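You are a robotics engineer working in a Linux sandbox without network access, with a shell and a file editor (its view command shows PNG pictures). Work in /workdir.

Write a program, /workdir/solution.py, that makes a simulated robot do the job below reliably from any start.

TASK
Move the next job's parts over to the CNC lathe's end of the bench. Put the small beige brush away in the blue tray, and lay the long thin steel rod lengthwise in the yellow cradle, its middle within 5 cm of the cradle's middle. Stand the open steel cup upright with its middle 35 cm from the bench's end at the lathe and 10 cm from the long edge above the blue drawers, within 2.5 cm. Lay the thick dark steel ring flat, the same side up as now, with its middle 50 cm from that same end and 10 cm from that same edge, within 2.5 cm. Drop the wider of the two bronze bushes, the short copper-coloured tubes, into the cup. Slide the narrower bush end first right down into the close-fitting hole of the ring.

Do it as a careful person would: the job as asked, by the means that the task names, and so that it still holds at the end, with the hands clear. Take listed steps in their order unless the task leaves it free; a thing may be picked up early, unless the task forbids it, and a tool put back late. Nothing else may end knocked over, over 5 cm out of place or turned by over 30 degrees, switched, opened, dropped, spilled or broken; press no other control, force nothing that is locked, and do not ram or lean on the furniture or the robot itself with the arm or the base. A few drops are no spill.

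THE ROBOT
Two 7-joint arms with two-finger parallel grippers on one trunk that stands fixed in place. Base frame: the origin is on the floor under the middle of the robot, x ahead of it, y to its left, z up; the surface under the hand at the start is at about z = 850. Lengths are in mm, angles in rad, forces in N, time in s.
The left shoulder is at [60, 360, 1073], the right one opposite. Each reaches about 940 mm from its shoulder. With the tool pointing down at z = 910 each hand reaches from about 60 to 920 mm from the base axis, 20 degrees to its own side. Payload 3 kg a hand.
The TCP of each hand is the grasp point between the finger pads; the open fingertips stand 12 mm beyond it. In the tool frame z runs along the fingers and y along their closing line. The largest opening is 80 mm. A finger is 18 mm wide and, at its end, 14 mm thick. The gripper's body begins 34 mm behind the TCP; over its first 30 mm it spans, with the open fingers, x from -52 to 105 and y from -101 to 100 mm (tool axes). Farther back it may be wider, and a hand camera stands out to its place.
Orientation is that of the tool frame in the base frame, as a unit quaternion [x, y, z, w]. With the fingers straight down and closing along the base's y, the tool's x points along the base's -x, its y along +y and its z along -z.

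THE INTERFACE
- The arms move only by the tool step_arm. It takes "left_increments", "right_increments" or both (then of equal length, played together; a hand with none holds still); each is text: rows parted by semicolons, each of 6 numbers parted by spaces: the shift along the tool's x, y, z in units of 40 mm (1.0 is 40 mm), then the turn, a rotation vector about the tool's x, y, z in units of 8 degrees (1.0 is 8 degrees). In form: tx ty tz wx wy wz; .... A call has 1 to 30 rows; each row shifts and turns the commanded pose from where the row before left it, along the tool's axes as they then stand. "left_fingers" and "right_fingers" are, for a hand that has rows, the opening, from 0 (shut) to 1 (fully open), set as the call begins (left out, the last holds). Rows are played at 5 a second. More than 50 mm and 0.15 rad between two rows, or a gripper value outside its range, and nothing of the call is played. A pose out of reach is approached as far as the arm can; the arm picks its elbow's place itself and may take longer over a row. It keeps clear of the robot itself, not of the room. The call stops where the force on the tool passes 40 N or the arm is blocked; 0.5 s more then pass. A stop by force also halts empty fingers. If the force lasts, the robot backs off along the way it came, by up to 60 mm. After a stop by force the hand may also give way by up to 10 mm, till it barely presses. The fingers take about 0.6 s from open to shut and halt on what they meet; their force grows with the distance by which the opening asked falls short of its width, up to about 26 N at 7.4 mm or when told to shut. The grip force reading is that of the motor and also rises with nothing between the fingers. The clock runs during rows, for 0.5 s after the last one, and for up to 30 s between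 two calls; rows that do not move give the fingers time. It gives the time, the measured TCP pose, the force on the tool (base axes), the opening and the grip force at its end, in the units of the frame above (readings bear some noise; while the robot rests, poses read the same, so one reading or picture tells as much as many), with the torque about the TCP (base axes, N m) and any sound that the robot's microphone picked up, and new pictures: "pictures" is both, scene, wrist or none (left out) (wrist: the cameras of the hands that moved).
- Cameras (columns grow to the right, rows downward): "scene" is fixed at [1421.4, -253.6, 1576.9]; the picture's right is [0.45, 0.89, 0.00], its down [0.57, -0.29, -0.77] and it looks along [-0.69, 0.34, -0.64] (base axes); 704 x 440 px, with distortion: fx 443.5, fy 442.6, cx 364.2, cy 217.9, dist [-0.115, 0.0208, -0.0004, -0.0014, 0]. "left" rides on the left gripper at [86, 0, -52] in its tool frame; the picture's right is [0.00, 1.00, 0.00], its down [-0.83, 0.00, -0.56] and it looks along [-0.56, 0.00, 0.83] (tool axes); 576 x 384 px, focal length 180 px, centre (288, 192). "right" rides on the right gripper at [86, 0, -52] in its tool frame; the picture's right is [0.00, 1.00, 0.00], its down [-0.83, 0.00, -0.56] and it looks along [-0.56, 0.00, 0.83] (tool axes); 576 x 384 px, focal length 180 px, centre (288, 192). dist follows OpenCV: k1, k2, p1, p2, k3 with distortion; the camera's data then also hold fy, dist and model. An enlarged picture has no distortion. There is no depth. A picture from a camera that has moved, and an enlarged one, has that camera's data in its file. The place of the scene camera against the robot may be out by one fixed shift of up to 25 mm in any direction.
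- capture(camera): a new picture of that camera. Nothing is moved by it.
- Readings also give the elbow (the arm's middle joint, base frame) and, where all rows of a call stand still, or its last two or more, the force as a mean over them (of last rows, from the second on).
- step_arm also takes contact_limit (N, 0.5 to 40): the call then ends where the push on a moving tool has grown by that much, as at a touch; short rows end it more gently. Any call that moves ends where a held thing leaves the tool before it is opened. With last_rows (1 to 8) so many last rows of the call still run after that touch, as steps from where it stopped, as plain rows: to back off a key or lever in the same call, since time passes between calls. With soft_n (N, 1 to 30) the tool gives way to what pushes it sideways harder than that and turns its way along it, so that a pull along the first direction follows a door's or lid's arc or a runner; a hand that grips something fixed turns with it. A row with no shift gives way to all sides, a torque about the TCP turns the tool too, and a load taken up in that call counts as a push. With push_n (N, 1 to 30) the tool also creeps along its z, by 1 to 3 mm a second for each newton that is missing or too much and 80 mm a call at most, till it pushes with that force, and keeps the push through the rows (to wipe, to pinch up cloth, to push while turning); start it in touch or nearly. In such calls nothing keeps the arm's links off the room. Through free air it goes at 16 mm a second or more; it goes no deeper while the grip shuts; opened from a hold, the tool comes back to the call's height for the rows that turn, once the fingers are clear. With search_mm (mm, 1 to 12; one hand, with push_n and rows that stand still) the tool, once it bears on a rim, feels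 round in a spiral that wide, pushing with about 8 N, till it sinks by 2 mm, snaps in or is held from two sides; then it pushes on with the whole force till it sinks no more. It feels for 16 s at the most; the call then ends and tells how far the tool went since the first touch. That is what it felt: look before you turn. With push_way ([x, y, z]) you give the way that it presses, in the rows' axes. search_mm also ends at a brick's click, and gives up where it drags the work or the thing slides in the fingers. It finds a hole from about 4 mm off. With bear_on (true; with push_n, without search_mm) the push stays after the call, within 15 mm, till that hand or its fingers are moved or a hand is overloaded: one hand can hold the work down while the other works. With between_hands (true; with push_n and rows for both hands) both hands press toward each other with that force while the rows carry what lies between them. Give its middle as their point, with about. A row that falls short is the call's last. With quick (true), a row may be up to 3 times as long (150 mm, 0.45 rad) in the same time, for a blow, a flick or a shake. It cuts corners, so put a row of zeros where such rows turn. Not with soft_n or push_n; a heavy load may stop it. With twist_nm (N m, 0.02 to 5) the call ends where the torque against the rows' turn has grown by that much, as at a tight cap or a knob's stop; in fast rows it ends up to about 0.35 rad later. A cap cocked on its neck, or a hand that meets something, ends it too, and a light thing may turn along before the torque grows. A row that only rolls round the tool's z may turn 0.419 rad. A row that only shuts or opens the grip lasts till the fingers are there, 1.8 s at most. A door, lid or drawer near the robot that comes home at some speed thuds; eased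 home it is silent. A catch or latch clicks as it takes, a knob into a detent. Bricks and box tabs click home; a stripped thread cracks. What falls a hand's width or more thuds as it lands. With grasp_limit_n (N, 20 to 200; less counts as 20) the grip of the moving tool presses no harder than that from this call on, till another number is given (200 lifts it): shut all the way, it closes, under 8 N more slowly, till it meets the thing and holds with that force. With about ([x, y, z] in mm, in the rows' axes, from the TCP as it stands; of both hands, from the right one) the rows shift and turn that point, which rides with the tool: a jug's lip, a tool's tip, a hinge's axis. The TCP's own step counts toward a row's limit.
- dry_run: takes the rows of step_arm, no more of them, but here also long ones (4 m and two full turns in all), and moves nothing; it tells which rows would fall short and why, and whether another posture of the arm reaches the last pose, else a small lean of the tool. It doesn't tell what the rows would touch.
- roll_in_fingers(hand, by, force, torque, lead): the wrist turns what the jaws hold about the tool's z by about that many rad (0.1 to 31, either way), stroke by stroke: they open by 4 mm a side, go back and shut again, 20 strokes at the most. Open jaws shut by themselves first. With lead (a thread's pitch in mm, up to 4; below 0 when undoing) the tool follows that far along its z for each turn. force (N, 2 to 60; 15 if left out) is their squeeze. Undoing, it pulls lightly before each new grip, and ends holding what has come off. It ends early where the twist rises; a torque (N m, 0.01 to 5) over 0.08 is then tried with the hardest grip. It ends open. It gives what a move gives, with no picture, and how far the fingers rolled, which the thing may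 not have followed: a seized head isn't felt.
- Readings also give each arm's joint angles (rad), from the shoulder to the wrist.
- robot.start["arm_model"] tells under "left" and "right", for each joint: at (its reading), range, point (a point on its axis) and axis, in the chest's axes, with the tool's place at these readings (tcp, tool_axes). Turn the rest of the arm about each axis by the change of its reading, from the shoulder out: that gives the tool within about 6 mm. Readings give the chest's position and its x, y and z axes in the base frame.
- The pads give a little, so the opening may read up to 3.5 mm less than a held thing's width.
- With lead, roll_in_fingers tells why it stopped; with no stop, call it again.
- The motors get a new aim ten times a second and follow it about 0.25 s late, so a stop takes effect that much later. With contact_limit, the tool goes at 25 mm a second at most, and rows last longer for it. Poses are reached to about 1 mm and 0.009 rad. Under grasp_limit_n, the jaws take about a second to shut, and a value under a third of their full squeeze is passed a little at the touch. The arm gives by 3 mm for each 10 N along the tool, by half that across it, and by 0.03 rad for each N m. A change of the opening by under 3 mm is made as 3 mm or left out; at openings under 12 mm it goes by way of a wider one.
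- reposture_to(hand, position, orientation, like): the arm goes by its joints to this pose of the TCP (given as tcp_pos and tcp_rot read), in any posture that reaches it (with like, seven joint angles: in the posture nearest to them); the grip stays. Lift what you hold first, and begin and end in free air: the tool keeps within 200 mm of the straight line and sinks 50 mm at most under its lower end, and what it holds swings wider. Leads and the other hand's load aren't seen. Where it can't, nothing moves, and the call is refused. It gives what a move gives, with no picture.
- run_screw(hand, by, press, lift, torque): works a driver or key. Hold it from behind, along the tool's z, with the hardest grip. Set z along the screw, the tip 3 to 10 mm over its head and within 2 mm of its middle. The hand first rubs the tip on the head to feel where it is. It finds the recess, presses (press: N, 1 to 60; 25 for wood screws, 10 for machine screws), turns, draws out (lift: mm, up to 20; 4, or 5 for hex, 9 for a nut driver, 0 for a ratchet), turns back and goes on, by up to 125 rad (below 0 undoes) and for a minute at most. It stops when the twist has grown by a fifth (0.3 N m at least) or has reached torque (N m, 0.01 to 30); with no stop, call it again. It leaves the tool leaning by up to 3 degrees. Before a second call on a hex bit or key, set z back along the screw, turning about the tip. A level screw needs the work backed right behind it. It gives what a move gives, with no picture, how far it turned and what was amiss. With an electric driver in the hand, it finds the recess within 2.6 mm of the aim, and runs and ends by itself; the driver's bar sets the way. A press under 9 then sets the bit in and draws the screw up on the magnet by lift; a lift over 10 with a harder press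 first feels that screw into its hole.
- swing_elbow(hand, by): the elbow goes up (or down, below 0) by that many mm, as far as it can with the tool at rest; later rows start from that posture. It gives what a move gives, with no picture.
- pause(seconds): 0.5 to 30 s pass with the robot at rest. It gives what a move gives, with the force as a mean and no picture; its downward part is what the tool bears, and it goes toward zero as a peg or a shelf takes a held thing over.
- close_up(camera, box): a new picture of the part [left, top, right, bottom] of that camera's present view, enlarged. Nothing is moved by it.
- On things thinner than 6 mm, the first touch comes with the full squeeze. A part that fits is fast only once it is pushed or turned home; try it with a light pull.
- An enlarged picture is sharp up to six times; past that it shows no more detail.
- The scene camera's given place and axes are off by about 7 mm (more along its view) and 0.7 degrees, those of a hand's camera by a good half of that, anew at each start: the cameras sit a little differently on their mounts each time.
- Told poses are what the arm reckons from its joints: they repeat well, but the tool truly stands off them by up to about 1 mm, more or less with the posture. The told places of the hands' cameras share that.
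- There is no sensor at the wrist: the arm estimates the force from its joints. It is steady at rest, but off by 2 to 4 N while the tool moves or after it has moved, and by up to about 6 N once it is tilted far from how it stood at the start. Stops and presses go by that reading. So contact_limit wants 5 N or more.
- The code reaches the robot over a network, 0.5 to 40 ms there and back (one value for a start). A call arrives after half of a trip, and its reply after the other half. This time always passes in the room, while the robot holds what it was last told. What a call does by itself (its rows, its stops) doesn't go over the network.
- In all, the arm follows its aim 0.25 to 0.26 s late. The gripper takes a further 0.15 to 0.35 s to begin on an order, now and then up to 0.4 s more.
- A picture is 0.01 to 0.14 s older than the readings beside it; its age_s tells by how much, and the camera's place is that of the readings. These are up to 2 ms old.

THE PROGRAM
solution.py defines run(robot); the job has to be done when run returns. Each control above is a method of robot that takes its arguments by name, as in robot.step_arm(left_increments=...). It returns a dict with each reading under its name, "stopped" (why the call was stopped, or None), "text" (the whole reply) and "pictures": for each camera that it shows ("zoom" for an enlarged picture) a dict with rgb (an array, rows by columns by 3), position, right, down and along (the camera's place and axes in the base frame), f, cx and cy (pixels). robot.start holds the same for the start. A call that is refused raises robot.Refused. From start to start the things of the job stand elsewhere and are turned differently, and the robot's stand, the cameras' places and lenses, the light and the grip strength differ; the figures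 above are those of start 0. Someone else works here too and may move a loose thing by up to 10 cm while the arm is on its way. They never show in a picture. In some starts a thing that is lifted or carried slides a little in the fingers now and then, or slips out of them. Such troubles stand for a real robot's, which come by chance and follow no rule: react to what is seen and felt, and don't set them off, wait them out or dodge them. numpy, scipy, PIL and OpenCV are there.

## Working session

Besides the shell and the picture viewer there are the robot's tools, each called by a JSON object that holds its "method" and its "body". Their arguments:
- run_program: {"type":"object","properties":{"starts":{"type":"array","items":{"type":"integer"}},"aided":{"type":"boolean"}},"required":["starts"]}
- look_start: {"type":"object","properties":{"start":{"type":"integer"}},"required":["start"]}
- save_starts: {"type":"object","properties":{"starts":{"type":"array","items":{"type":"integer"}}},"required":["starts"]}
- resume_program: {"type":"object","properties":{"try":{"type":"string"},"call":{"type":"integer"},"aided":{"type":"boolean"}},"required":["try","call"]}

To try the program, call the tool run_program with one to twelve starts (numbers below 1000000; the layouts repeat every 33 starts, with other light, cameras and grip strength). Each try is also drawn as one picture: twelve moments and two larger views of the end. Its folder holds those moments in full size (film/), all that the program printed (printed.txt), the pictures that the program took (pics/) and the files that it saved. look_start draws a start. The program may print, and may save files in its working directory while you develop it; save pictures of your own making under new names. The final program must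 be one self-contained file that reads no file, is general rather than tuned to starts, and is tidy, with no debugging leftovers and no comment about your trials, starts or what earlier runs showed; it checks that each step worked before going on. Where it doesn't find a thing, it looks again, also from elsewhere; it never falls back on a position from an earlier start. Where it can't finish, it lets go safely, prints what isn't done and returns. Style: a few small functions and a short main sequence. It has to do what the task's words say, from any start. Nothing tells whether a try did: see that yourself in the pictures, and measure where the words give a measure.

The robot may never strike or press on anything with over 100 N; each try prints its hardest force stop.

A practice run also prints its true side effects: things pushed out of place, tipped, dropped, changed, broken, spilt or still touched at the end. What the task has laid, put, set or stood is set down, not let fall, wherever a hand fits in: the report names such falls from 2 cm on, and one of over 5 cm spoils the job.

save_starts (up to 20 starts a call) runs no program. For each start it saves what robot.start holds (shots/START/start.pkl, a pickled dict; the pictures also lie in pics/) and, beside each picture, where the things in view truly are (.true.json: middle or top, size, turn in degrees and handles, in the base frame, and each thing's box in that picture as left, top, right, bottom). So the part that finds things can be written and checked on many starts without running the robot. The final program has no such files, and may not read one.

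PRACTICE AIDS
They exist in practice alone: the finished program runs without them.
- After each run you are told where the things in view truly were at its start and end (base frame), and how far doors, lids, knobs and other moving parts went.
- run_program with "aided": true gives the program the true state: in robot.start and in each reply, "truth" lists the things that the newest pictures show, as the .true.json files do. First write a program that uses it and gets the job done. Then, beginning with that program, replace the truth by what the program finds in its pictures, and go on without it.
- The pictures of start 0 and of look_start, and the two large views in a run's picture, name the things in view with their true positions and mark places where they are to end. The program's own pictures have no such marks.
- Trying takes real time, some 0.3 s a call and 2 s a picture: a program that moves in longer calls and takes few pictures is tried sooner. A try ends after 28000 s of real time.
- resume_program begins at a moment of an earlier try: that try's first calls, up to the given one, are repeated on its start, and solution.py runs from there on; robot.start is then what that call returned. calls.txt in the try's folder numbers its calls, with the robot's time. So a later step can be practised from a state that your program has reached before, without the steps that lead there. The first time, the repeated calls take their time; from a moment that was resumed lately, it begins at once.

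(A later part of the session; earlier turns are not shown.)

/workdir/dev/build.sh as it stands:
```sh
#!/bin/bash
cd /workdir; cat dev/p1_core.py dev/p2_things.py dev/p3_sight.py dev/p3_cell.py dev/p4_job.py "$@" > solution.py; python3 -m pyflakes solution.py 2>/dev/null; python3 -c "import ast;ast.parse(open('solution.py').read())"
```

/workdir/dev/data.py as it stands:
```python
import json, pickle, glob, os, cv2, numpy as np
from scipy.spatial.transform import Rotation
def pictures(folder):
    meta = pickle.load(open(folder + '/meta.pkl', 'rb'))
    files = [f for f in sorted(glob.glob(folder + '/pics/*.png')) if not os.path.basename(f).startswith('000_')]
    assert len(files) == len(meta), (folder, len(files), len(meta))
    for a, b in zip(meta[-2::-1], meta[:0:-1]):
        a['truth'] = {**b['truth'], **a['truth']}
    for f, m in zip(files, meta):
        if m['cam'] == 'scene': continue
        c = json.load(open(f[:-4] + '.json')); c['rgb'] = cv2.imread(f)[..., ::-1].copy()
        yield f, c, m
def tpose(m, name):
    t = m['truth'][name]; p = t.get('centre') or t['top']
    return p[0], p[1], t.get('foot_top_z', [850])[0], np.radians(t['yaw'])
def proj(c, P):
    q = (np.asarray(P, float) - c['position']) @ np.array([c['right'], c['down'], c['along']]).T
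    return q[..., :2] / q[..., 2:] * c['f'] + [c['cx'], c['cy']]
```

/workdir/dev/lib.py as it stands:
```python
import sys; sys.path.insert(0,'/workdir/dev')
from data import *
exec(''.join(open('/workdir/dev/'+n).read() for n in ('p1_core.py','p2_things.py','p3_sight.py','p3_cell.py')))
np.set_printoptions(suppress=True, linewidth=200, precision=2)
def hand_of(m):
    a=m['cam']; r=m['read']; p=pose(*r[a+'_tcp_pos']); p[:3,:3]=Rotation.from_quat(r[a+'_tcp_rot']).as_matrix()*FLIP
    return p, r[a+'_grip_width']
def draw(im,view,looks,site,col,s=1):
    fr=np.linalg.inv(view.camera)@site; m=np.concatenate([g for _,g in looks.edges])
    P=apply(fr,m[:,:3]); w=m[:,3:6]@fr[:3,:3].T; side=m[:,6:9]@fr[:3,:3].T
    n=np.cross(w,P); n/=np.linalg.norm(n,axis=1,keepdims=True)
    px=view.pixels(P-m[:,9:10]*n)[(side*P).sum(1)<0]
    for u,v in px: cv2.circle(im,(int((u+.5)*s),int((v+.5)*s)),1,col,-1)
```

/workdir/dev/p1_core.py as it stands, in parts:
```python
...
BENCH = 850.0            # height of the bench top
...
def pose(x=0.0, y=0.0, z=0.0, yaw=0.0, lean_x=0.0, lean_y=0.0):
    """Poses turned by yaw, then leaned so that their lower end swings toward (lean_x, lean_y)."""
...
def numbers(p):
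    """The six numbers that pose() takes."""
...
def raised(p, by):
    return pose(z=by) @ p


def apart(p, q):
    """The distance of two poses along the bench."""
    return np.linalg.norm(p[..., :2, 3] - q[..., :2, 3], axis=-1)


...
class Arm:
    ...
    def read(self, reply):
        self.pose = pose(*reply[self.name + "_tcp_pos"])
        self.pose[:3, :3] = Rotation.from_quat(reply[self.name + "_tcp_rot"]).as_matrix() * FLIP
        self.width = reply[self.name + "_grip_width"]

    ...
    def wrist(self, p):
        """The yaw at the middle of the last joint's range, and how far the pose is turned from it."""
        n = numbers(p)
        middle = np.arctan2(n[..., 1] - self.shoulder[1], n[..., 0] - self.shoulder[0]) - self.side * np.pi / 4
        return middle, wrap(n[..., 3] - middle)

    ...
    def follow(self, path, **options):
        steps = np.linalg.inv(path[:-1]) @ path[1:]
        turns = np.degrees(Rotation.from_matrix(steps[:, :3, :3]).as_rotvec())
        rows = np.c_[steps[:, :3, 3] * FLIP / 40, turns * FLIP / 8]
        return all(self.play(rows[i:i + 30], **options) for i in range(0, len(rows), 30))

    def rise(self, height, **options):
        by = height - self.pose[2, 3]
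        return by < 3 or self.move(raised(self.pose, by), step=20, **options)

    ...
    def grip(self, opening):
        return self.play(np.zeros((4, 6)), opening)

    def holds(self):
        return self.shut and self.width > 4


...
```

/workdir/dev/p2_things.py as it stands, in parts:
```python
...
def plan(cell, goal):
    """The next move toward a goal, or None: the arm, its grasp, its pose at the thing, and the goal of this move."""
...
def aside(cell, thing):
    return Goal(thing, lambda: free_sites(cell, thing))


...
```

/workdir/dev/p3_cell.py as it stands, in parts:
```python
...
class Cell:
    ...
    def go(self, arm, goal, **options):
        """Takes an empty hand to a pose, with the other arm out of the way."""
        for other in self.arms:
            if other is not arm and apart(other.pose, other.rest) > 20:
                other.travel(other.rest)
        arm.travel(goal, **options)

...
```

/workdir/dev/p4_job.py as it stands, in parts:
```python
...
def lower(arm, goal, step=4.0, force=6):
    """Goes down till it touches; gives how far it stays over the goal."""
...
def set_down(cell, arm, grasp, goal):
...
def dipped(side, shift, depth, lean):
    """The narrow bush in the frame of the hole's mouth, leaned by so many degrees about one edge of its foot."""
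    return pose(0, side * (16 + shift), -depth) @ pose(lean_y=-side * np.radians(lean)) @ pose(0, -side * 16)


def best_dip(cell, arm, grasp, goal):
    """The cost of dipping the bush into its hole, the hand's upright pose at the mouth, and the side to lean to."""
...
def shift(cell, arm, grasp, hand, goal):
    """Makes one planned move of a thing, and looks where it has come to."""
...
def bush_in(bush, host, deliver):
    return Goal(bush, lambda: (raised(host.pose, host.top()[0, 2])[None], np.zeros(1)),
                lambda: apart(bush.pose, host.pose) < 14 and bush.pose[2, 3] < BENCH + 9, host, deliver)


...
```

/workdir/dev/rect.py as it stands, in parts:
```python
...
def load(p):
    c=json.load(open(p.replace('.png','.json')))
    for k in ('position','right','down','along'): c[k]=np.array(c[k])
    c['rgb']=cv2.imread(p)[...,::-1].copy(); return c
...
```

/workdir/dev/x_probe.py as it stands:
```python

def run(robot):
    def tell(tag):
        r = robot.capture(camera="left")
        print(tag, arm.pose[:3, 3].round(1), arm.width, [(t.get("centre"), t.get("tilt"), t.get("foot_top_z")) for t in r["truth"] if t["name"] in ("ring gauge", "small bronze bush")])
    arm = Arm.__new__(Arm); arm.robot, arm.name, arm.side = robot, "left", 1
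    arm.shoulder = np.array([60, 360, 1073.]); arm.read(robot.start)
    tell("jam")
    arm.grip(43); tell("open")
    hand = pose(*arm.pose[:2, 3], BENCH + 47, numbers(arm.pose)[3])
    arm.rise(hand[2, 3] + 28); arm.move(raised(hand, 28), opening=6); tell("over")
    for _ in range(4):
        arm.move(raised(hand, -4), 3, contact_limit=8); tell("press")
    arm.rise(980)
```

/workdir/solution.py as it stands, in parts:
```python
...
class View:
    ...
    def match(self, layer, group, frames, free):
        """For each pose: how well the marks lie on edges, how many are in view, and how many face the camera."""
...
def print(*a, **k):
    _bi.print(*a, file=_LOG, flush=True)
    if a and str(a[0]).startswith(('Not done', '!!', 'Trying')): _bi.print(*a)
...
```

View /tmp/m.png

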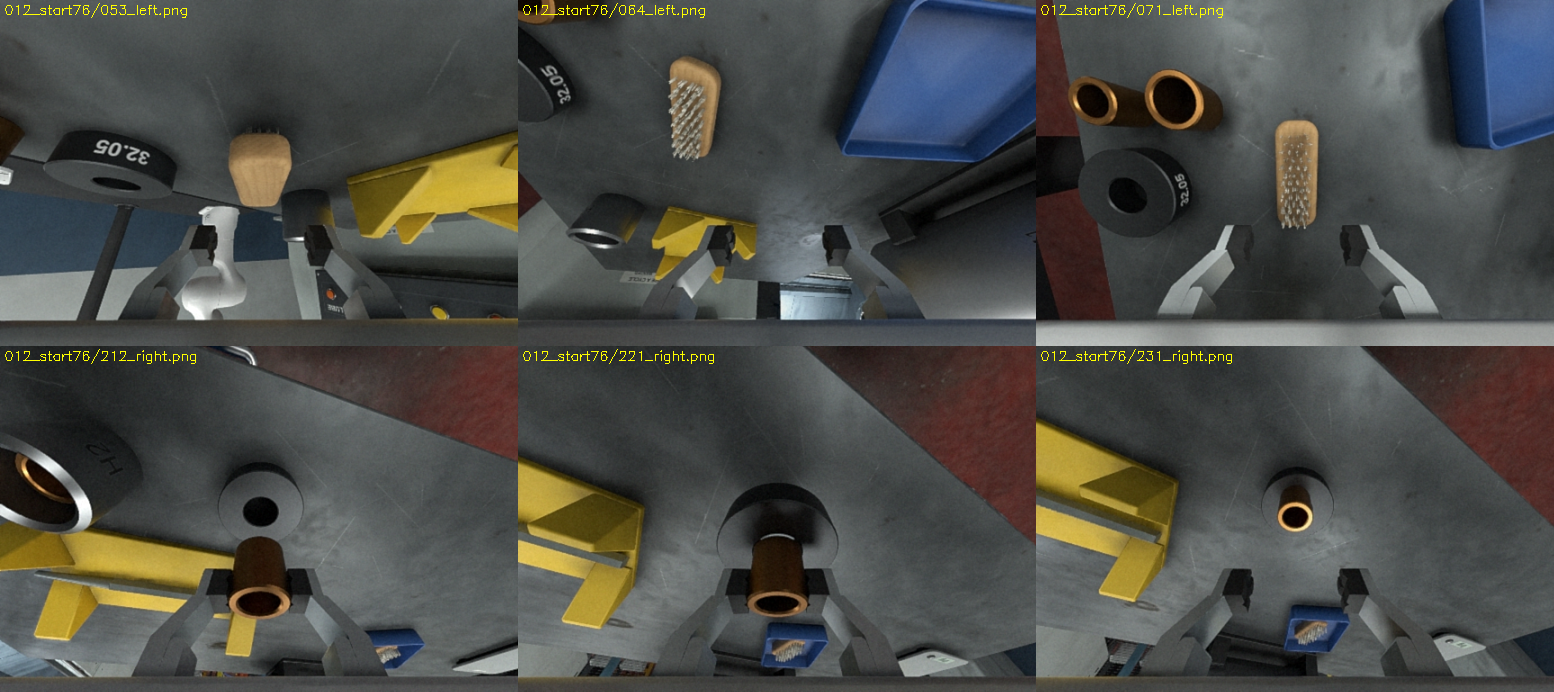

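```bash
cd /workdir && cat > dev/errs.py <<'E'
import sys,re; sys.path.insert(0,'dev')
from lib import *
for d in sys.argv[1:]:
    M={m['n']:m for m in pickle.load(open(d+'/meta.pkl','rb'))}; out=[]; last=[]
    for l in open(d+'/log.txt'):
        g=re.match(r'\s+\[(\d+)\] look',l)
        if g:
            m=M[int(g[1])]; hand=pose(yaw=numbers(hand_of(m)[0])[3])
            def err(tag,name):
                k=re.search(tag+r' [\d.]+ \[([^]]*)\]',l)
                if k: return (hand[:2,:2].T@pose(*tpose(m,name))[:2,:2]@np.array(k[1].split(),float)[:2]).round(1)
            if 'NARR' in l and 'HELD' not in l: last=last[-1:]+[err('NARR','narrow bush')]
            if 'RING' in l and 'HELD' in l: out=[m['cam'][0],'bush',*last,'ring',err('RING','ring'),'held',re.search(r'HELD (\[.*?\] tilt \d+ w [\d.]+)',l)[1]]
        if 'slide touch' in l: print(d[-3:],*out,l.strip()[12:])
E
python3 dev/errs.py runs/009* runs/012*
sed -i 's/"left"/"right"/g; s/robot, "right", 1/robot, "right", -1/; s/\[60, 360/[60, -360/; s/contact_limit=8/contact_limit=12/' dev/x_probe.py; cat dev/p1_core.py dev/x_probe.py > solution.py
```

```text
t68 l bush [ 0.8 -0.8] ring [ 0.5 -0.2] held [-0.1  1.5 -0.4] tilt 0 w 31.5 5.4 gap 8.0 side -1
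t68 l bush [ 0.5 -0.9] [ 0.3 -0.8] ring [-0.1 -0.8] held [-1.3  2.   0.2] tilt 0 w 31.4 5.4 gap 10.2 side -1
t68 l bush [-0.1 -0.5] [-0.1 -0.3] ring [ 0.3 -1. ] held [-0.1  1.4 -0.1] tilt 0 w 30.4 4.9 gap 0.4 side -1
t70 r bush [0.2 0.2] ring [0.  0.5] held [-1.  -0.1  0.3] tilt 0 w 30.3 7.3 gap -0.1 side 1
t72 l bush [-0.  -0.3] ring [-0.6  0.3] held [-0.8  0.2 -0.1] tilt 0 w 30.4 4.8 gap -1.1 side 1
t73 l bush [0.8 0.1] ring [0. 0.] held [-0.9  0.2 -0.6] tilt 0 w 31.1 4.8 gap -0.5 side -1
t66 l bush [ 0.9 -0.1] [ 1.4 -0.5] ring [ 0.7 -0.4] held [-1.2  0.6 -0.3] tilt 0 w 31.6 5.1 gap 1.3 side 1
t67 l bush [0.2 0.1] [0.2 0.2] ring [0.4 0.2] held [ 0.9  0.3 -0.8] tilt 0 w 31.1 5.1 gap 6.9 side -1
t69 l bush [ 0.6 -0.4] [ 0.9 -0.6] ring [ 0.6 -1. ] held [-1.4  0.6 -0.1] tilt 0 w 30.2 4.6 gap -0.1 side 1
t71 l bush [0.5 0.2] [ 0.6 -0.2] ring [-0.3  0.3] held [-0.7  0.4 -0. ] tilt 0 w 30.2 4.4 gap -0.5 side -1
t74 l bush [-1.   0.9] [-0.4  0.8] ring [-1.1  1.2] held [ 0.1 -0.8  0.6] tilt 1 w 31.3 4.3 gap 12.1 side -1
t74 r bush [1.2 0.7] [0.6 0.9] ring [0.3 1.8] held [-0.2 -0.4  0.1] tilt 0 w 30.3 7.1 gap 0.0 side 1
t75 l bush [ 0.7 -0.1] [ 0.8 -0.6] ring [ 0.9 -1.3] held [-0.8  0.2  0.3] tilt 0 w 31.1 4.6 gap 0.6 side -1
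t76 r bush [-0.5 -1.2] [-0.6 -1.1] ring [-0.7 -2.1] held [-0.  -0.2 -0.4] tilt 1 w 31.3 5.2 gap 12.3 side 1
t77 r bush [0.9 0.4] [0.7 0.4] ring [0.6 0.2] held [-1.5 -0.4  0.3] tilt 0 w 31.7 6.3 gap -0.3 side 1
```

{"method": "resume_program", "body": {"try": "012_start76", "call": 181, "aided": true}}

```text
start 76: the program ran to its end; ended at 409 s after 15 calls; force stops 0; side effects: swarf brush tipped; picture: runs/013_start76/film.png
truly, at the start (base frame, mm): small hand brush middle [790.0, -250.0, 877.0], turned 0.0 degrees; bush tray top [929.0, 226.0, 854.0], turned -157.0 degrees; long drift middle [714.0, 410.0, 858.0], turned -153.0 degrees; yellow cradle seat top [790.0, -250.0, 877.0], turned -90.0 degrees; steel housing middle [634.0, -132.0, 880.0], turned -130.0 degrees; bench front strip top [645.0, 50.0, 850.0], turned -90.0 degrees; ring gauge middle [583.0, 78.0, 862.0], turned 98.0 degrees; large bronze bush middle [635.0, 156.0, 867.0], turned 5.0 degrees; small bronze bush middle [579.0, 151.0, 867.0], turned 0.0 degrees; ring gauge bore top [583.0, 78.0, 850.0], turned 98.0 degrees; yellow cradle middle [790.0, -250.0, 881.0], turned -90.0 degrees; kitchen scale tare button middle [804.0, 545.0, 869.0], slid to -0.0 (shut 0.0, open 2.0); left bench drawer middle [697.0, 367.0, 734.0], slid to 0.0 (shut 0.0, open 400.0); blue bush tray middle [929.0, 226.0, 865.0], turned -157.0 degrees; work light switch middle [610.0, -657.0, 1208.0], turned to 30.0 degrees (shut -30.0, open 30.0)
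truly, at the end (base frame, mm): small hand brush middle [918.0, 210.0, 871.0], turned -1.0 degrees; bush tray top [929.0, 226.0, 854.0], turned -157.0 degrees; long drift middle [791.0, -256.0, 868.0], turned -90.0 degrees; yellow cradle seat top [790.0, -250.0, 877.0], turned -90.0 degrees; steel housing middle [621.0, -300.0, 880.0], turned -145.0 degrees; bench front strip top [645.0, 50.0, 850.0], turned -90.0 degrees; ring gauge middle [620.0, -149.0, 862.0], turned 71.0 degrees; large bronze bush middle [621.0, -302.0, 875.0], turned -25.0 degrees; small bronze bush middle [621.0, -149.0, 890.0], turned -24.0 degrees; ring gauge bore top [620.0, -149.0, 850.0], turned 71.0 degrees; yellow cradle middle [790.0, -250.0, 881.0], turned -90.0 degrees; right bench drawer middle [697.0, -267.0, 734.0], slid to 0.0 (shut 0.0, open 400.0); left bench drawer middle [697.0, 367.0, 734.0], slid to 0.0 (shut 0.0, open 400.0)
truly, parts that move: kitchen scale tare button slides from 0 (shut) to 2 (open) mm: -0 at the start, -0 to -0 on the way, -0 at the end; left bench drawer slides from 0 (shut) to 400 (open) mm: 0 at the start, 0 to 0 on the way, 0 at the end; work light switch turns from -30 (shut) to 30 (open) degrees: 30 at the start, 30 to 30 on the way, 30 at the end; spindle jog button slides from 0 (shut) to 4 (open) mm: -0 at the start, -0 to -0 on the way, -0 at the end; lathe emergency stop slides from 0 (shut) to 7 (open) mm: 0 at the start, 0 to 0 on the way, 0 at the end; lube button slides from 0 (shut) to 4 (open) mm: -0 at the start, -0 to -0 on the way, -0 at the end; turret index button slides from 0 (shut) to 4 (open) mm: -0 at the start, -0 to -0 on the way, -0 at the end; chuck button slides from 0 (shut) to 4 (open) mm: -0 at the start, -0 to -0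 on the way, -0 at the end
jam [ 621.9 -148.3  902.4] 30.9 [([620.0, -149.0, 862.0], 0, [850.0, 875.0]), ([622.0, -149.0, 890.0], 6, [870.0, 910.0])]
open [ 619.6 -148.1  901.3] 42.8 [([620.0, -149.0, 862.0], 0, [850.0, 875.0]), ([621.0, -149.0, 890.0], 6, [870.0, 910.0])]
over [ 619.9 -148.3  924.6] 5.4 [([620.0, -149.0, 862.0], 0, [850.0, 875.0]), ([621.0, -149.0, 890.0], 6, [870.0, 910.0])]
press [ 619.7 -148.3  920.9] 5.4 [([620.0, -149.0, 862.0], 0, [850.0, 875.0]), ([621.0, -149.0, 890.0], 6, [870.0, 909.0])]
press [ 619.6 -148.4  920.8] 5.4 [([620.0, -149.0, 862.0], 0, [850.0, 875.0]), ([621.0, -149.0, 890.0], 6, [870.0, 909.0])]
press [ 619.7 -148.3  920.6] 5.4 [([620.0, -149.0, 862.0], 0, [850.0, 875.0]), ([621.0, -149.0, 890.0], 5, [870.0, 909.0])]
press [ 619.6 -148.3  920.5] 5.4 [([620.0, -149.0, 862.0], 0, [850.0, 875.0]), ([621.0, -149.0, 890.0], 5, [870.0, 909.0])]
```

```bash
cd /workdir && cat > dev/x_true.py <<'E'

# ---- truth-based cell for experiments
import builtins as _bi
_NAMES = {"yellow cradle": "cradle", "bush tray": "tray", "small hand brush": "brush", "long drift": "rod", "steel housing": "cup",
          "ring gauge": "ring", "large bronze bush": "wide bush", "small bronze bush": "narrow bush"}
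_LOG = open('log.txt', 'w'); np.set_printoptions(suppress=True, linewidth=200)
def print(*a): _bi.print(*a, file=_LOG, flush=True)
class TrueCell(Cell):
    def look(self, arm=None, expected=None, held=None, grasp=None):
        for t in self.robot.pause(seconds=0.5)['truth']:
            p = t.get('centre') or t.get('top')
            if t['name'] == 'bench front strip': self.corner = pose(p[0] - 123, p[1] - 700, BENCH)
            if t['name'] == 'yellow cradle seat': t = dict(t, name='yellow cradle')
            if t['name'] in _NAMES:
                th = self.things[_NAMES[t['name']]]; th.tilt = t.get('tilt', 0); th.centre = np.array(p); th.lost = False
                if th is not held: th.pose = pose(p[0], p[1], t.get('foot_top_z', [850])[0], np.radians(t['yaw']) if th.turns < 3 else 0)
E
cat > dev/x_ins2.py <<'E'

def attempt(arm, grasp, mouth, side, kind):
    at = lambda shift, depth, lean: mouth @ dipped(side, shift, depth, lean) @ grasp
    if kind[0] == 'P':
        arm.move(at(-3, -12, 18), step=15, contact_limit=10)
        touch = 8 - lower(arm, at(-3, 8, 18), step=2.5)
        k = np.arange(25)
        arm.follow(at(np.interp(k, [0, 7, 21], [-3, 1.5, 4]), touch + np.interp(k, [0, 7, 18, 24], [0, 1.5, 2.5, 6]), np.interp(k, [7, 21], [18, 0])))
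    else:
        d = {'S': 2.2, 'M': 3.2}[kind[0]]
        arm.move(at(-7, -8, 22), step=15, contact_limit=10)
        k = np.arange(31)
        arm.follow(at(np.interp(k, [5, 13, 28], [-7, 2.5, 4.5]), np.interp(k, [0, 5, 27, 30], [-8, d, d, d + 2]), np.interp(k, [13, 27], [22, 0])))
    return lower(arm, raised(arm.pose, (mouth @ grasp)[2, 3] - 15 - arm.pose[2, 3]), step=3)

def wiggle(arm, deep):
    k = np.arange(17)
    arm.follow(arm.pose @ pose(3.5 * np.sin(k * np.pi / 4)), push_n=5)
    return arm.pose[2, 3] - deep

def run(robot):
    cell = TrueCell(robot); cell.look(); bush, ring = cell.things['narrow bush'], cell.things['ring']
    rng = np.random.default_rng(int(robot.start['left_tcp_pos'][0] * 10))
    goal = bush_in(bush, ring, None); kinds = KINDS; k0 = rng.integers(len(kinds))
    for trial in range(N):
        kind = kinds[(trial + k0) % len(kinds)]
        cell.look()
        if bush.tilt > 10 or ring.pose[2, 3] > 852: print('end', bush.tilt); break
        move = plan(cell, goal)
        if move is None: print('no plan'); break
        arm, grasp, hand, g = move
        if g is not goal: shift(cell, *move); continue
        hand = pose(*bush.pose[:3, 3], numbers(hand)[3] + rng.uniform(-.3, .3)) @ grasp
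        try:
            cell.go(arm, raised(hand, 60), opening=50); cell.look()
            if apart(hand, bush.pose) > 4: continue
            arm.move(hand, step=15); arm.grip(0); w0 = arm.width
            if abs(w0 - 31) > 3: arm.grip(50); continue
            for _ in range(2):
                if 'f' in kind and arm.width > 30.6:
                    arm.grip(38); arm.move(arm.pose @ pose(yaw=0.25)); arm.grip(0)
            arm.rise(955)
            cost, h, side = best_dip(cell, arm, grasp, goal)
            arm.move(raised(h, 50), step=25); cell.look(held=bush)
            if not arm.holds(): arm.grip(50); arm.rise(980); continue
            e = rng.normal(size=2) * 1.1; w1 = arm.width
            mouth = pose(*ring.pose[:2, 3], 875, numbers(h)[3]) @ pose(*e); r0 = ring.pose.copy()
            net = (np.linalg.inv(arm.pose) @ np.r_[bush.centre, 1])[:2] + e
            gap = attempt(arm, grasp, mouth, side, kind); cell.look(held=bush)
            out = ['R', kind, arm.name[0], side, net.round(1), 'w', w0, w1, arm.width, 'gap %.1f' % gap, 'tilt', bush.tilt, 'moved %.0f' % apart(ring.pose, r0)]
            deep = (mouth @ grasp)[2, 3] - 15
            if gap > 6:
                gap = wiggle(arm, deep); cell.look(held=bush); out += ['| wiggle %.1f' % gap, bush.tilt, arm.width]
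            print(*out)
            arm.move(raised(arm.pose, 22 - gap), step=5); cell.look(held=bush)
            if ring.pose[2, 3] > 851:
                print('ring lifted'); lower(arm, raised(arm.pose, -30)); arm.grip(50); break
            arm.rise(955); set_down(cell, arm, grasp, aside(cell, bush)); arm.rise(950)
        except Trouble as t:
            print('trouble', t); arm.grip(50); arm.rise(980)
    for arm in cell.arms: arm.rise(1000)
KINDS = ['P', 'S', 'M', 'Pf', 'Sf', 'Mf']; N = 19
E
dev/build.sh dev/x_true.py dev/x_ins2.py
```

```text
(no output)
```

{"method": "run_program", "body": {"starts": [68,69,74,77], "aided": true}}

```text
start 68: the program ran to its end; ended at 106 s after 54 calls; force stops 0; side effects: none; picture: runs/014_start68/film.png
truly, at the start (base frame, mm): small hand brush middle [790.0, -200.0, 877.0], turned 0.0 degrees; bush tray top [944.0, 248.0, 854.0], turned 63.0 degrees; long drift middle [611.0, 341.0, 858.0], turned -176.0 degrees; yellow cradle seat top [790.0, -200.0, 877.0], turned -90.0 degrees; steel housing middle [566.0, -122.0, 880.0], turned -139.0 degrees; bench front strip top [645.0, 100.0, 850.0], turned -90.0 degrees; ring gauge middle [700.0, 40.0, 862.0], turned -90.0 degrees; large bronze bush middle [655.0, 133.0, 867.0], turned 90.0 degrees; small bronze bush middle [598.0, 291.0, 867.0], turned -95.0 degrees; ring gauge bore top [700.0, 40.0, 850.0], turned -90.0 degrees; yellow cradle middle [790.0, -200.0, 881.0], turned -90.0 degrees; turret index button middle [600.0, -612.0, 1078.0], slid to -0.0 (shut 0.0, open 4.0); work light switch middle [610.0, -607.0, 1208.0], turned to 30.0 degrees (shut -30.0, open 30.0); chuck button middle [700.0, -612.0, 1078.0], slid to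 -0.0 (shut 0.0, open 4.0); speed dial middle [750.0, -607.0, 1208.0], turned to 0.0 degrees (shut -50.0, open 50.0); spindle jog button middle [500.0, -612.0, 1078.0], slid to -0.0 (shut 0.0, open 4.0)
truly, at the end (base frame, mm): small hand brush middle [790.0, -200.0, 877.0], turned 0.0 degrees; bush tray top [944.0, 248.0, 854.0], turned 63.0 degrees; long drift middle [611.0, 341.0, 858.0], turned -176.0 degrees; yellow cradle seat top [790.0, -200.0, 877.0], turned -90.0 degrees; steel housing middle [566.0, -122.0, 880.0], turned -139.0 degrees; bench front strip top [645.0, 100.0, 850.0], turned -90.0 degrees; ring gauge middle [697.0, 37.0, 862.0], turned -91.0 degrees; large bronze bush middle [655.0, 133.0, 867.0], turned 90.0 degrees; small bronze bush middle [698.0, 36.0, 890.0], turned -138.0 degrees; ring gauge bore top [697.0, 37.0, 850.0], turned -91.0 degrees; spindle jog button middle [500.0, -612.0, 1078.0], slid to -0.0 (shut 0.0, open 4.0); lathe emergency stop middle [440.0, -595.0, 1205.0], slid to 0.0 (shut 0.0, open 7.0); lube button middle [400.0, -612.0, 1078.0], slid to -0.0 (shut 0.0, open 4.0); yellow cradle middle [790.0, -200.0, 881.0], turned -90.0 degrees; turret index button middle [600.0, -612.0, 1078.0], slid to -0.0 (shut 0.0, open 4.0); work light switch middle [610.0, -607.0, 1208.0], turned to 30.0 degrees (shut -30.0, open 30.0)
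truly, parts that move: turret index button slides from 0 (shut) to 4 (open) mm: -0 at the start, -0 to -0 on the way, -0 at the end; work light switch turns from -30 (shut) to 30 (open) degrees: 30 at the start, 30 to 30 on the way, 30 at the end; chuck button slides from 0 (shut) to 4 (open) mm: -0 at the start, -0 to -0 on the way, -0 at the end; speed dial turns from -50 (shut) to 50 (open) degrees: 0 at the start, 0 to 0 on the way, 0 at the end; spindle jog button slides from 0 (shut) to 4 (open) mm: -0 at the start, -0 to -0 on the way, -0 at the end; left bench drawer slides from 0 (shut) to 400 (open) mm: 0 at the start, 0 to 0 on the way, 0 at the end; right bench drawer slides from 0 (shut) to 400 (open) mm: 0 at the start, 0 to 0 on the way, 0 at the end; lathe emergency stop slides from 0 (shut) to 7 (open) mm: 0 at the start, 0 to 0 on the way, 0 at the end

start 69: the program ran to its end; ended at 912 s after 481 calls; force stops 0; side effects: none; picture: runs/014_start69/film.png
truly, at the start (base frame, mm): small hand brush middle [840.0, -200.0, 877.0], turned 0.0 degrees; bush tray top [972.0, 321.0, 854.0], turned 52.0 degrees; long drift middle [785.0, 338.0, 858.0], turned -102.0 degrees; yellow cradle seat top [840.0, -200.0, 877.0], turned -90.0 degrees; steel housing middle [639.0, -35.0, 880.0], turned -170.0 degrees; bench front strip top [695.0, 100.0, 850.0], turned -90.0 degrees; ring gauge middle [738.0, 27.0, 862.0], turned 6.0 degrees; large bronze bush middle [680.0, 313.0, 867.0], turned -42.0 degrees; small bronze bush middle [615.0, 220.0, 867.0], turned -91.0 degrees; ring gauge bore top [738.0, 27.0, 850.0], turned 6.0 degrees; yellow cradle middle [840.0, -200.0, 881.0], turned -90.0 degrees; right bench drawer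 middle [747.0, -217.0, 734.0], slid to 0.0 (shut 0.0, open 400.0)
truly, at the end (base frame, mm): small hand brush middle [840.0, -200.0, 877.0], turned 0.0 degrees; bush tray top [972.0, 321.0, 854.0], turned 52.0 degrees; long drift middle [785.0, 338.0, 858.0], turned -102.0 degrees; yellow cradle seat top [840.0, -200.0, 877.0], turned -90.0 degrees; steel housing middle [639.0, -35.0, 880.0], turned -170.0 degrees; bench front strip top [695.0, 100.0, 850.0], turned -90.0 degrees; ring gauge middle [765.0, 102.0, 862.0], turned 3.0 degrees; large bronze bush middle [680.0, 313.0, 867.0], turned -42.0 degrees; small bronze bush middle [643.0, 80.0, 867.0], turned 1.0 degrees; ring gauge bore top [765.0, 102.0, 850.0], turned 3.0 degrees; spindle jog button middle [550.0, -612.0, 1078.0], slid to -0.0 (shut 0.0, open 4.0); turret index button middle [650.0, -612.0, 1078.0], slid to -0.0 (shut 0.0, open 4.0); yellow cradle middle [840.0, -200.0, 881.0], turned -90.0 degrees; chuck button middle [750.0, -612.0, 1078.0], slid to -0.0 (shut 0.0, open 4.0); right bench drawer middle [747.0, -217.0, 734.0], slid to 0.0 (shut 0.0, open 400.0); blue bush tray middle [972.0, 321.0, 865.0], turned 52.0 degrees
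truly, parts that move: right bench drawer slides from 0 (shut) to 400 (open) mm: 0 at the start, 0 to 0 on the way, 0 at the end; turret index button slides from 0 (shut) to 4 (open) mm: -0 at the start, -0 to -0 on the way, -0 at the end; chuck button slides from 0 (shut) to 4 (open) mm: -0 at the start, -0 to -0 on the way, -0 at the end; left bench drawer slides from 0 (shut) to 400 (open) mm: 0 at the start, 0 to 0 on the way, 0 at the end; kitchen scale tare button slides from 0 (shut) to 2 (open) mm: -0 at the start, -0 to -0 on the way, -0 at the end; spindle jog button slides from 0 (shut) to 4 (open) mm: -0 at the start, -0 to -0 on the way, -0 at the end

start 74: the program ran to its end; ended at 912 s after 465 calls; force stops 0; side effects: none; picture: runs/014_start74/film.png
truly, at the start (base frame, mm): small hand brush middle [790.0, -200.0, 877.0], turned 0.0 degrees; bush tray top [938.0, 281.0, 854.0], turned 145.0 degrees; long drift middle [560.0, 266.0, 858.0], turned 112.0 degrees; yellow cradle seat top [790.0, -200.0, 877.0], turned -90.0 degrees; steel housing middle [577.0, -24.0, 880.0], turned -165.0 degrees; bench front strip top [645.0, 100.0, 850.0], turned -90.0 degrees; ring gauge middle [765.0, 119.0, 862.0], turned -108.0 degrees; large bronze bush middle [683.0, 330.0, 867.0], turned -131.0 degrees; small bronze bush middle [655.0, 231.0, 867.0], turned 174.0 degrees; ring gauge bore top [765.0, 119.0, 850.0], turned -108.0 degrees; work light switch middle [610.0, -607.0, 1208.0], turned to 30.0 degrees (shut -30.0, open 30.0); speed dial middle [750.0, -607.0, 1208.0], turned to 0.0 degrees (shut -50.0, open 50.0); lathe emergency stop middle [440.0, -595.0, 1205.0], slid to 0.0 (shut 0.0, open 7.0); turret index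 button middle [600.0, -612.0, 1078.0], slid to -0.0 (shut 0.0, open 4.0); yellow cradle middle [790.0, -200.0, 881.0], turned -90.0 degrees; chuck button middle [700.0, -612.0, 1078.0], slid to -0.0 (shut 0.0, open 4.0)
truly, at the end (base frame, mm): small hand brush middle [790.0, -200.0, 877.0], turned 0.0 degrees; bush tray top [938.0, 281.0, 854.0], turned 145.0 degrees; long drift middle [560.0, 266.0, 858.0], turned 112.0 degrees; yellow cradle seat top [790.0, -200.0, 877.0], turned -90.0 degrees; steel housing middle [577.0, -24.0, 880.0], turned -165.0 degrees; bench front strip top [645.0, 100.0, 850.0], turned -90.0 degrees; ring gauge middle [769.0, 166.0, 862.0], turned -105.0 degrees; large bronze bush middle [683.0, 330.0, 867.0], turned -131.0 degrees; small bronze bush middle [692.0, 19.0, 867.0], turned 43.0 degrees; ring gauge bore top [769.0, 166.0, 850.0], turned -105.0 degrees; yellow cradle middle [790.0, -200.0, 881.0], turned -90.0 degrees; lathe emergency stop middle [440.0, -595.0, 1205.0], slid to 0.0 (shut 0.0, open 7.0); lube button middle [400.0, -612.0, 1078.0], slid to -0.0 (shut 0.0, open 4.0); turret index button middle [600.0, -612.0, 1078.0], slid to -0.0 (shut 0.0, open 4.0); work light switch middle [610.0, -607.0, 1208.0], turned to 30.0 degrees (shut -30.0, open 30.0); right bench drawer middle [697.0, -217.0, 734.0], slid to 0.0 (shut 0.0, open 400.0)
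truly, parts that move: work light switch turns from -30 (shut) to 30 (open) degrees: 30 at the start, 30 to 30 on the way, 30 at the end; speed dial turns from -50 (shut) to 50 (open) degrees: 0 at the start, 0 to 0 on the way, 0 at the end; lathe emergency stop slides from 0 (shut) to 7 (open) mm: 0 at the start, 0 to 0 on the way, 0 at the end; turret index button slides from 0 (shut) to 4 (open) mm: -0 at the start, -0 to -0 on the way, -0 at the end; chuck button slides from 0 (shut) to 4 (open) mm: -0 at the start, -0 to -0 on the way, -0 at the end; lube button slides from 0 (shut) to 4 (open) mm: -0 at the start, -0 to -0 on the way, -0 at the end; left bench drawer slides from 0 (shut) to 400 (open) mm: 0 at the start, 0 to 0 on the way, 0 at the end; right bench drawer slides from 0 (shut) to 400 (open) mm: 0 at the start, 0 to 0 on the way, 0 at the end

start 77: the program ran to its end; ended at 966 s after 496 calls; force stops 0; side effects: none; picture: runs/014_start77/film.png
truly, at the start (base frame, mm): small hand brush middle [790.0, -200.0, 877.0], turned 0.0 degrees; bush tray top [940.0, 254.0, 854.0], turned 127.0 degrees; long drift middle [709.0, 402.0, 858.0], turned -179.0 degrees; yellow cradle seat top [790.0, -200.0, 877.0], turned -90.0 degrees; steel housing middle [564.0, 167.0, 880.0], turned 93.0 degrees; bench front strip top [645.0, 100.0, 850.0], turned -90.0 degrees; ring gauge middle [584.0, -128.0, 862.0], turned 90.0 degrees; large bronze bush middle [692.0, 222.0, 867.0], turned 50.0 degrees; small bronze bush middle [636.0, 132.0, 867.0], turned -5.0 degrees; ring gauge bore top [584.0, -128.0, 850.0], turned 90.0 degrees; yellow cradle middle [790.0, -200.0, 881.0], turned -90.0 degrees; work light switch middle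 [610.0, -607.0, 1208.0], turned to 30.0 degrees (shut -30.0, open 30.0); speed dial middle [750.0, -607.0, 1208.0], turned to 0.0 degrees (shut -50.0, open 50.0); turret index button middle [600.0, -612.0, 1078.0], slid to -0.0 (shut 0.0, open 4.0); chuck button middle [700.0, -612.0, 1078.0], slid to -0.0 (shut 0.0, open 4.0); lathe emergency stop middle [440.0, -595.0, 1205.0], slid to 0.0 (shut 0.0, open 7.0)
truly, at the end (base frame, mm): small hand brush middle [790.0, -200.0, 877.0], turned 0.0 degrees; bush tray top [940.0, 254.0, 854.0], turned 127.0 degrees; long drift middle [709.0, 402.0, 858.0], turned -179.0 degrees; yellow cradle seat top [790.0, -200.0, 877.0], turned -90.0 degrees; steel housing middle [584.0, 224.0, 880.0], turned 86.0 degrees; bench front strip top [645.0, 100.0, 850.0], turned -90.0 degrees; ring gauge middle [565.0, -141.0, 862.0], turned 91.0 degrees; large bronze bush middle [692.0, 222.0, 867.0], turned 50.0 degrees; small bronze bush middle [652.0, 20.0, 867.0], turned 104.0 degrees; ring gauge bore top [565.0, -141.0, 850.0], turned 91.0 degrees; spindle jog button middle [500.0, -612.0, 1078.0], slid to -0.0 (shut 0.0, open 4.0); lathe emergency stop middle [440.0, -595.0, 1205.0], slid to 0.0 (shut 0.0, open 7.0); lube button middle [400.0, -612.0, 1078.0], slid to -0.0 (shut 0.0, open 4.0); yellow cradle middle [790.0, -200.0, 881.0], turned -90.0 degrees; turret index button middle [600.0, -612.0, 1078.0], slid to -0.0 (shut 0.0, open 4.0); work light switch middle [610.0, -607.0, 1208.0], turned to 30.0 degrees (shut -30.0, open 30.0)
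truly, parts that move: work light switch turns from -30 (shut) to 30 (open) degrees: 30 at the start, 30 to 30 on the way, 30 at the end; speed dial turns from -50 (shut) to 50 (open) degrees: 0 at the start, 0 to 0 on the way, 0 at the end; turret index button slides from 0 (shut) to 4 (open) mm: -0 at the start, -0 to -0 on the way, -0 at the end; chuck button slides from 0 (shut) to 4 (open) mm: -0 at the start, -0 to -0 on the way, -0 at the end; lathe emergency stop slides from 0 (shut) to 7 (open) mm: 0 at the start, 0 to 0 on the way, 0 at the end; spindle jog button slides from 0 (shut) to 4 (open) mm: -0 at the start, -0 to -0 on the way, -0 at the end; lube button slides from 0 (shut) to 4 (open) mm: -0 at the start, -0 to -0 on the way, -0 at the end; left bench drawer slides from 0 (shut) to 400 (open) mm: 0 at the start, 0 to 0 on the way, 0 at the end
```

```bash
cd /workdir && grep -h "^R" runs/014*/log.txt | sort -k2,2 -s | cut -c3-; grep "^end\|lifted\|no plan\|trouble" runs/014*/log.txt
```

```text
M l 1 [-1.2  0.7] w 30.6 30.6 30.2 gap 8.9 tilt 2 moved 4 | wiggle 1.1 2 30.2
M l 1 [-0.   0.2] w 31.7 31.7 31.7 gap -0.3 tilt 0 moved 4
M l 1 [0.1 1. ] w 31.0 31.0 31.0 gap 14.8 tilt 1 moved 4 | wiggle 10.3 6 30.2
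M l 1 [-0.9 -0.2] w 31.6 31.6 31.6 gap -0.4 tilt 1 moved 4
M l 1 [0.3 1.7] w 31.6 31.6 31.6 gap 0.1 tilt 0 moved 6
M l 1 [0.9 0. ] w 31.3 31.3 31.3 gap -0.3 tilt 0 moved 4
M l -1 [-1.2  0.9] w 31.7 31.7 31.7 gap 15.1 tilt 0 moved 1 | wiggle 14.9 0 31.7
M l -1 [ 0.2 -1.2] w 31.7 31.7 31.7 gap 14.8 tilt 2 moved 0 | wiggle 14.8 2 31.7
M l -1 [-0.5 -0.6] w 30.7 30.7 30.4 gap 15.4 tilt 3 moved 0 | wiggle 15.5 3 30.4
Mf l -1 [-0.3  3.4] w 31.7 31.2 31.2 gap -0.6 tilt 1 moved 1
Mf l 1 [1.1 1. ] w 30.2 30.2 30.2 gap 0.1 tilt 0 moved 5
Mf l 1 [0.1 1. ] w 31.0 30.2 30.2 gap -0.5 tilt 1 moved 5
Mf l 1 [-2.1  0.6] w 31.0 31.7 31.7 gap -0.9 tilt 0 moved 5
Mf l 1 [-2.1 -2. ] w 30.9 30.3 30.3 gap 0.1 tilt 0 moved 2
Mf l 1 [-0.2 -2.9] w 31.6 30.3 30.3 gap -0.3 tilt 0 moved 1
Mf l 1 [-1.5 -2.1] w 30.3 30.3 30.3 gap 0.3 tilt 0 moved 2
Mf l -1 [-0.1  0.1] w 30.7 31.4 31.4 gap 15.1 tilt 0 moved 0 | wiggle 15.1 0 31.4
Mf l -1 [-0.8  1.7] w 31.0 31.7 31.7 gap 15.2 tilt 2 moved 0 | wiggle 15.5 2 31.7
Mf l -1 [0.3 0.9] w 31.7 31.0 31.0 gap 15.5 tilt 2 moved 0 | wiggle 15.6 2 31.0
P l -1 [-0.3  1.9] w 31.0 31.0 30.4 gap 12.4 tilt 4 moved 3 | wiggle 12.1 4 30.2
P l 1 [-0.4  0.6] w 31.0 31.0 30.2 gap -2.5 tilt 1 moved 2
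P l 1 [0.1 2.9] w 31.7 31.7 31.7 gap 0.3 tilt 0 moved 6
P l 1 [ 1.3 -0.8] w 31.0 31.0 30.2 gap 7.6 tilt 3 moved 4 | wiggle 2.6 2 30.2
P l 1 [1.9 0.3] w 31.3 31.3 31.3 gap 0.1 tilt 0 moved 4
P l 1 [-0.3 -0.5] w 31.3 31.3 30.3 gap 0.2 tilt 1 moved 1
P l 1 [-0.3 -1.1] w 30.3 30.3 30.3 gap 0.7 tilt 0 moved 3
P l -1 [ 1.2 -0.2] w 30.3 30.3 30.3 gap -0.5 tilt 0 moved 4
P l -1 [-1.4 -0.4] w 31.0 31.0 30.4 gap 0.8 tilt 0 moved 4
P l -1 [ 1.4 -0.2] w 31.0 31.0 30.4 gap 1.3 tilt 0 moved 4
P l -1 [-0.1  0.3] w 31.4 31.4 31.4 gap 0.0 tilt 2 moved 4
P l -1 [-1.1 -0.9] w 31.4 31.4 31.4 gap -0.7 tilt 0 moved 2
Pf l 1 [ 2.5 -0.7] w 31.7 30.2 30.2 gap 15.0 tilt 0 moved 3 | wiggle 10.5 0 30.2
Pf l 1 [-1.   0.7] w 31.7 30.2 30.2 gap 1.0 tilt 0 moved 3
Pf l 1 [ 0.2 -0.1] w 31.0 30.2 30.2 gap -0.4 tilt 1 moved 4
Pf l 1 [-1.2 -2.6] w 30.3 30.3 30.3 gap 12.6 tilt 1 moved 2 | wiggle -3.4 1 30.3
Pf l 1 [ 0.7 -1.1] w 31.6 30.3 30.3 gap -0.4 tilt 0 moved 4
Pf l 1 [0.7 1.2] w 31.6 30.3 30.3 gap 0.3 tilt 0 moved 6
Pf l -1 [-0.7 -1.3] w 31.6 30.9 30.3 gap 4.4 tilt 3 moved 4
Pf l -1 [ 0.8 -1.5] w 30.4 30.4 30.4 gap 0.8 tilt 0 moved 4
Pf l -1 [2. 2.] w 31.0 31.7 31.7 gap 13.8 tilt 1 moved 2 | wiggle 1.7 1 31.7
Pf l -1 [-1.7  0.5] w 31.4 31.7 31.7 gap 14.1 tilt 2 moved 1 | wiggle 9.8 2 31.7
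S l 1 [-0.3 -1.6] w 30.6 30.6 30.2 gap -0.4 tilt 1 moved 3
S l 1 [-0.4 -0.8] w 30.2 30.2 30.2 gap -0.2 tilt 0 moved 4
S l 1 [1.3 2.1] w 31.3 31.3 31.3 gap 0.1 tilt 0 moved 6
S l 1 [-2.1  0.4] w 30.3 30.3 30.3 gap -0.2 tilt 0 moved 5
S l 1 [ 0.4 -1.9] w 30.3 30.3 30.3 gap -0.1 tilt 0 moved 4
S l 1 [-2.3 -2.7] w 31.3 31.3 31.3 gap 14.4 tilt 2 moved 2 | wiggle 13.2 7 30.9
S l -1 [-0.3 -0.2] w 31.0 31.0 30.4 gap 14.5 tilt 0 moved 0 | wiggle 14.5 0 30.4
S l -1 [0.4 0.5] w 30.7 30.7 30.4 gap 14.8 tilt 2 moved 0 | wiggle 14.7 2 30.4
S l -1 [ 1.7 -0.2] w 31.0 31.0 31.0 gap 16.1 tilt 3 moved 0 | wiggle 15.9 3 31.0
Sf l 1 [-1.1 -0.1] w 31.3 31.7 31.7 gap -0.3 tilt 0 moved 4
Sf l 1 [-0.7 -2. ] w 31.7 31.0 31.0 gap -0.4 tilt 0 moved 3
Sf l 1 [-0.3  1.4] w 31.3 31.7 31.7 gap 0.2 tilt 0 moved 5
Sf l 1 [ 1.3 -1.3] w 31.6 30.3 30.3 gap -0.6 tilt 0 moved 4
Sf l 1 [ 0.5 -1.4] w 31.6 30.9 30.3 gap 3.7 tilt 2 moved 2
Sf l 1 [-0.6  0.2] w 30.3 30.3 30.3 gap -0.2 tilt 0 moved 5
Sf l -1 [-0.8 -1.1] w 30.4 30.4 30.4 gap 15.2 tilt 1 moved 0 | wiggle 15.2 1 30.4
Sf l -1 [-2.3  0.5] w 30.4 30.4 30.4 gap 14.6 tilt 2 moved 0 | wiggle 14.6 2 30.4
Sf l -1 [-0.1  1.4] w 31.0 30.4 30.4 gap 15.7 tilt 3 moved 0 | wiggle 15.6 3 30.4
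runs/014_start68/log.txt:ring lifted
```

```bash
cd /workdir && python3 - <<'E'
s=open('dev/x_probe.py').read()
a=s.index('    hand = pose(*arm.pose[:2, 3]')
s=s[:a]+'''    hand = pose(*arm.pose[:2, 3], BENCH + 47, numbers(arm.pose)[3] - np.sign(arm.wrist(arm.pose)[1]) * np.pi / 2)
    arm.rise(hand[2, 3] + 32); arm.move(raised(hand, 32), opening=6); tell("over")
    for f in (10, 10, 20, 20, 28):
        arm.move(raised(hand, -4), 3, contact_limit=f); tell("press %d" % f)
    arm.rise(980)
'''
open('dev/x_probe.py','w').write(s)
E
cat dev/p1_core.py dev/x_probe.py > solution.py
```

```text
(no output)
```

{"method": "resume_program", "body": {"try": "012_start76", "call": 181, "aided": true}}

```text
start 76: the program ran to its end; ended at 415 s after 17 calls; force stops 0; side effects: swarf brush tipped; picture: runs/015_start76/film.png
truly, at the start (base frame, mm): small hand brush middle [790.0, -250.0, 877.0], turned 0.0 degrees; bush tray top [929.0, 226.0, 854.0], turned -157.0 degrees; long drift middle [714.0, 410.0, 858.0], turned -153.0 degrees; yellow cradle seat top [790.0, -250.0, 877.0], turned -90.0 degrees; steel housing middle [634.0, -132.0, 880.0], turned -130.0 degrees; bench front strip top [645.0, 50.0, 850.0], turned -90.0 degrees; ring gauge middle [583.0, 78.0, 862.0], turned 98.0 degrees; large bronze bush middle [635.0, 156.0, 867.0], turned 5.0 degrees; small bronze bush middle [579.0, 151.0, 867.0], turned 0.0 degrees; ring gauge bore top [583.0, 78.0, 850.0], turned 98.0 degrees; yellow cradle middle [790.0, -250.0, 881.0], turned -90.0 degrees; kitchen scale tare button middle [804.0, 545.0, 869.0], slid to -0.0 (shut 0.0, open 2.0); left bench drawer middle [697.0, 367.0, 734.0], slid to 0.0 (shut 0.0, open 400.0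); blue bush tray middle [929.0, 226.0, 865.0], turned -157.0 degrees; work light switch middle [610.0, -657.0, 1208.0], turned to 30.0 degrees (shut -30.0, open 30.0)
truly, at the end (base frame, mm): small hand brush middle [918.0, 210.0, 871.0], turned -1.0 degrees; bush tray top [929.0, 226.0, 854.0], turned -157.0 degrees; long drift middle [791.0, -256.0, 868.0], turned -90.0 degrees; yellow cradle seat top [790.0, -250.0, 877.0], turned -90.0 degrees; steel housing middle [621.0, -300.0, 880.0], turned -145.0 degrees; bench front strip top [645.0, 50.0, 850.0], turned -90.0 degrees; ring gauge middle [620.0, -149.0, 862.0], turned 71.0 degrees; large bronze bush middle [621.0, -302.0, 875.0], turned -25.0 degrees; small bronze bush middle [620.0, -149.0, 867.0], turned -21.0 degrees; ring gauge bore top [620.0, -149.0, 850.0], turned 71.0 degrees; yellow cradle middle [790.0, -250.0, 881.0], turned -90.0 degrees; right bench drawer middle [697.0, -267.0, 734.0], slid to 0.0 (shut 0.0, open 400.0); left bench drawer middle [697.0, 367.0, 734.0], slid to 0.0 (shut 0.0, open 400.0)
truly, parts that move: kitchen scale tare button slides from 0 (shut) to 2 (open) mm: -0 at the start, -0 to -0 on the way, -0 at the end; left bench drawer slides from 0 (shut) to 400 (open) mm: 0 at the start, 0 to 0 on the way, 0 at the end; work light switch turns from -30 (shut) to 30 (open) degrees: 30 at the start, 30 to 30 on the way, 30 at the end; right bench drawer slides from 0 (shut) to 400 (open) mm: 0 at the start, 0 to 0 on the way, 0 at the end
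jam [ 621.9 -148.3  902.4] 30.9 [([620.0, -149.0, 862.0], 0, [850.0, 875.0]), ([622.0, -149.0, 890.0], 6, [870.0, 910.0])]
open [ 619.6 -148.1  901.3] 42.8 [([620.0, -149.0, 862.0], 0, [850.0, 875.0]), ([621.0, -149.0, 890.0], 6, [870.0, 910.0])]
over [ 620.1 -148.8  929.4] 5.4 [([620.0, -149.0, 862.0], 0, [850.0, 875.0]), ([621.0, -149.0, 890.0], 6, [870.0, 910.0])]
press 10 [ 620.2 -147.6  921. ] 5.8 [([620.0, -149.0, 862.0], 0, [850.0, 875.0]), ([621.0, -149.0, 890.0], 6, [870.0, 909.0])]
press 10 [ 620.4 -147.6  920.9] 5.8 [([620.0, -149.0, 862.0], 0, [850.0, 875.0]), ([621.0, -149.0, 890.0], 5, [870.0, 909.0])]
press 20 [ 619.7 -148.6  897.4] 6.1 [([620.0, -149.0, 862.0], 0, [850.0, 875.0]), ([620.0, -149.0, 867.0], 0, [850.0, 885.0])]
press 20 [ 619.9 -148.4  897.4] 6.1 [([620.0, -149.0, 862.0], 0, [850.0, 875.0]), ([620.0, -149.0, 867.0], 0, [850.0, 885.0])]
press 28 [ 620.  -148.4  897.4] 6.5 [([620.0, -149.0, 862.0], 0, [850.0, 875.0]), ([620.0, -149.0, 867.0], 0, [850.0, 885.0])]
```

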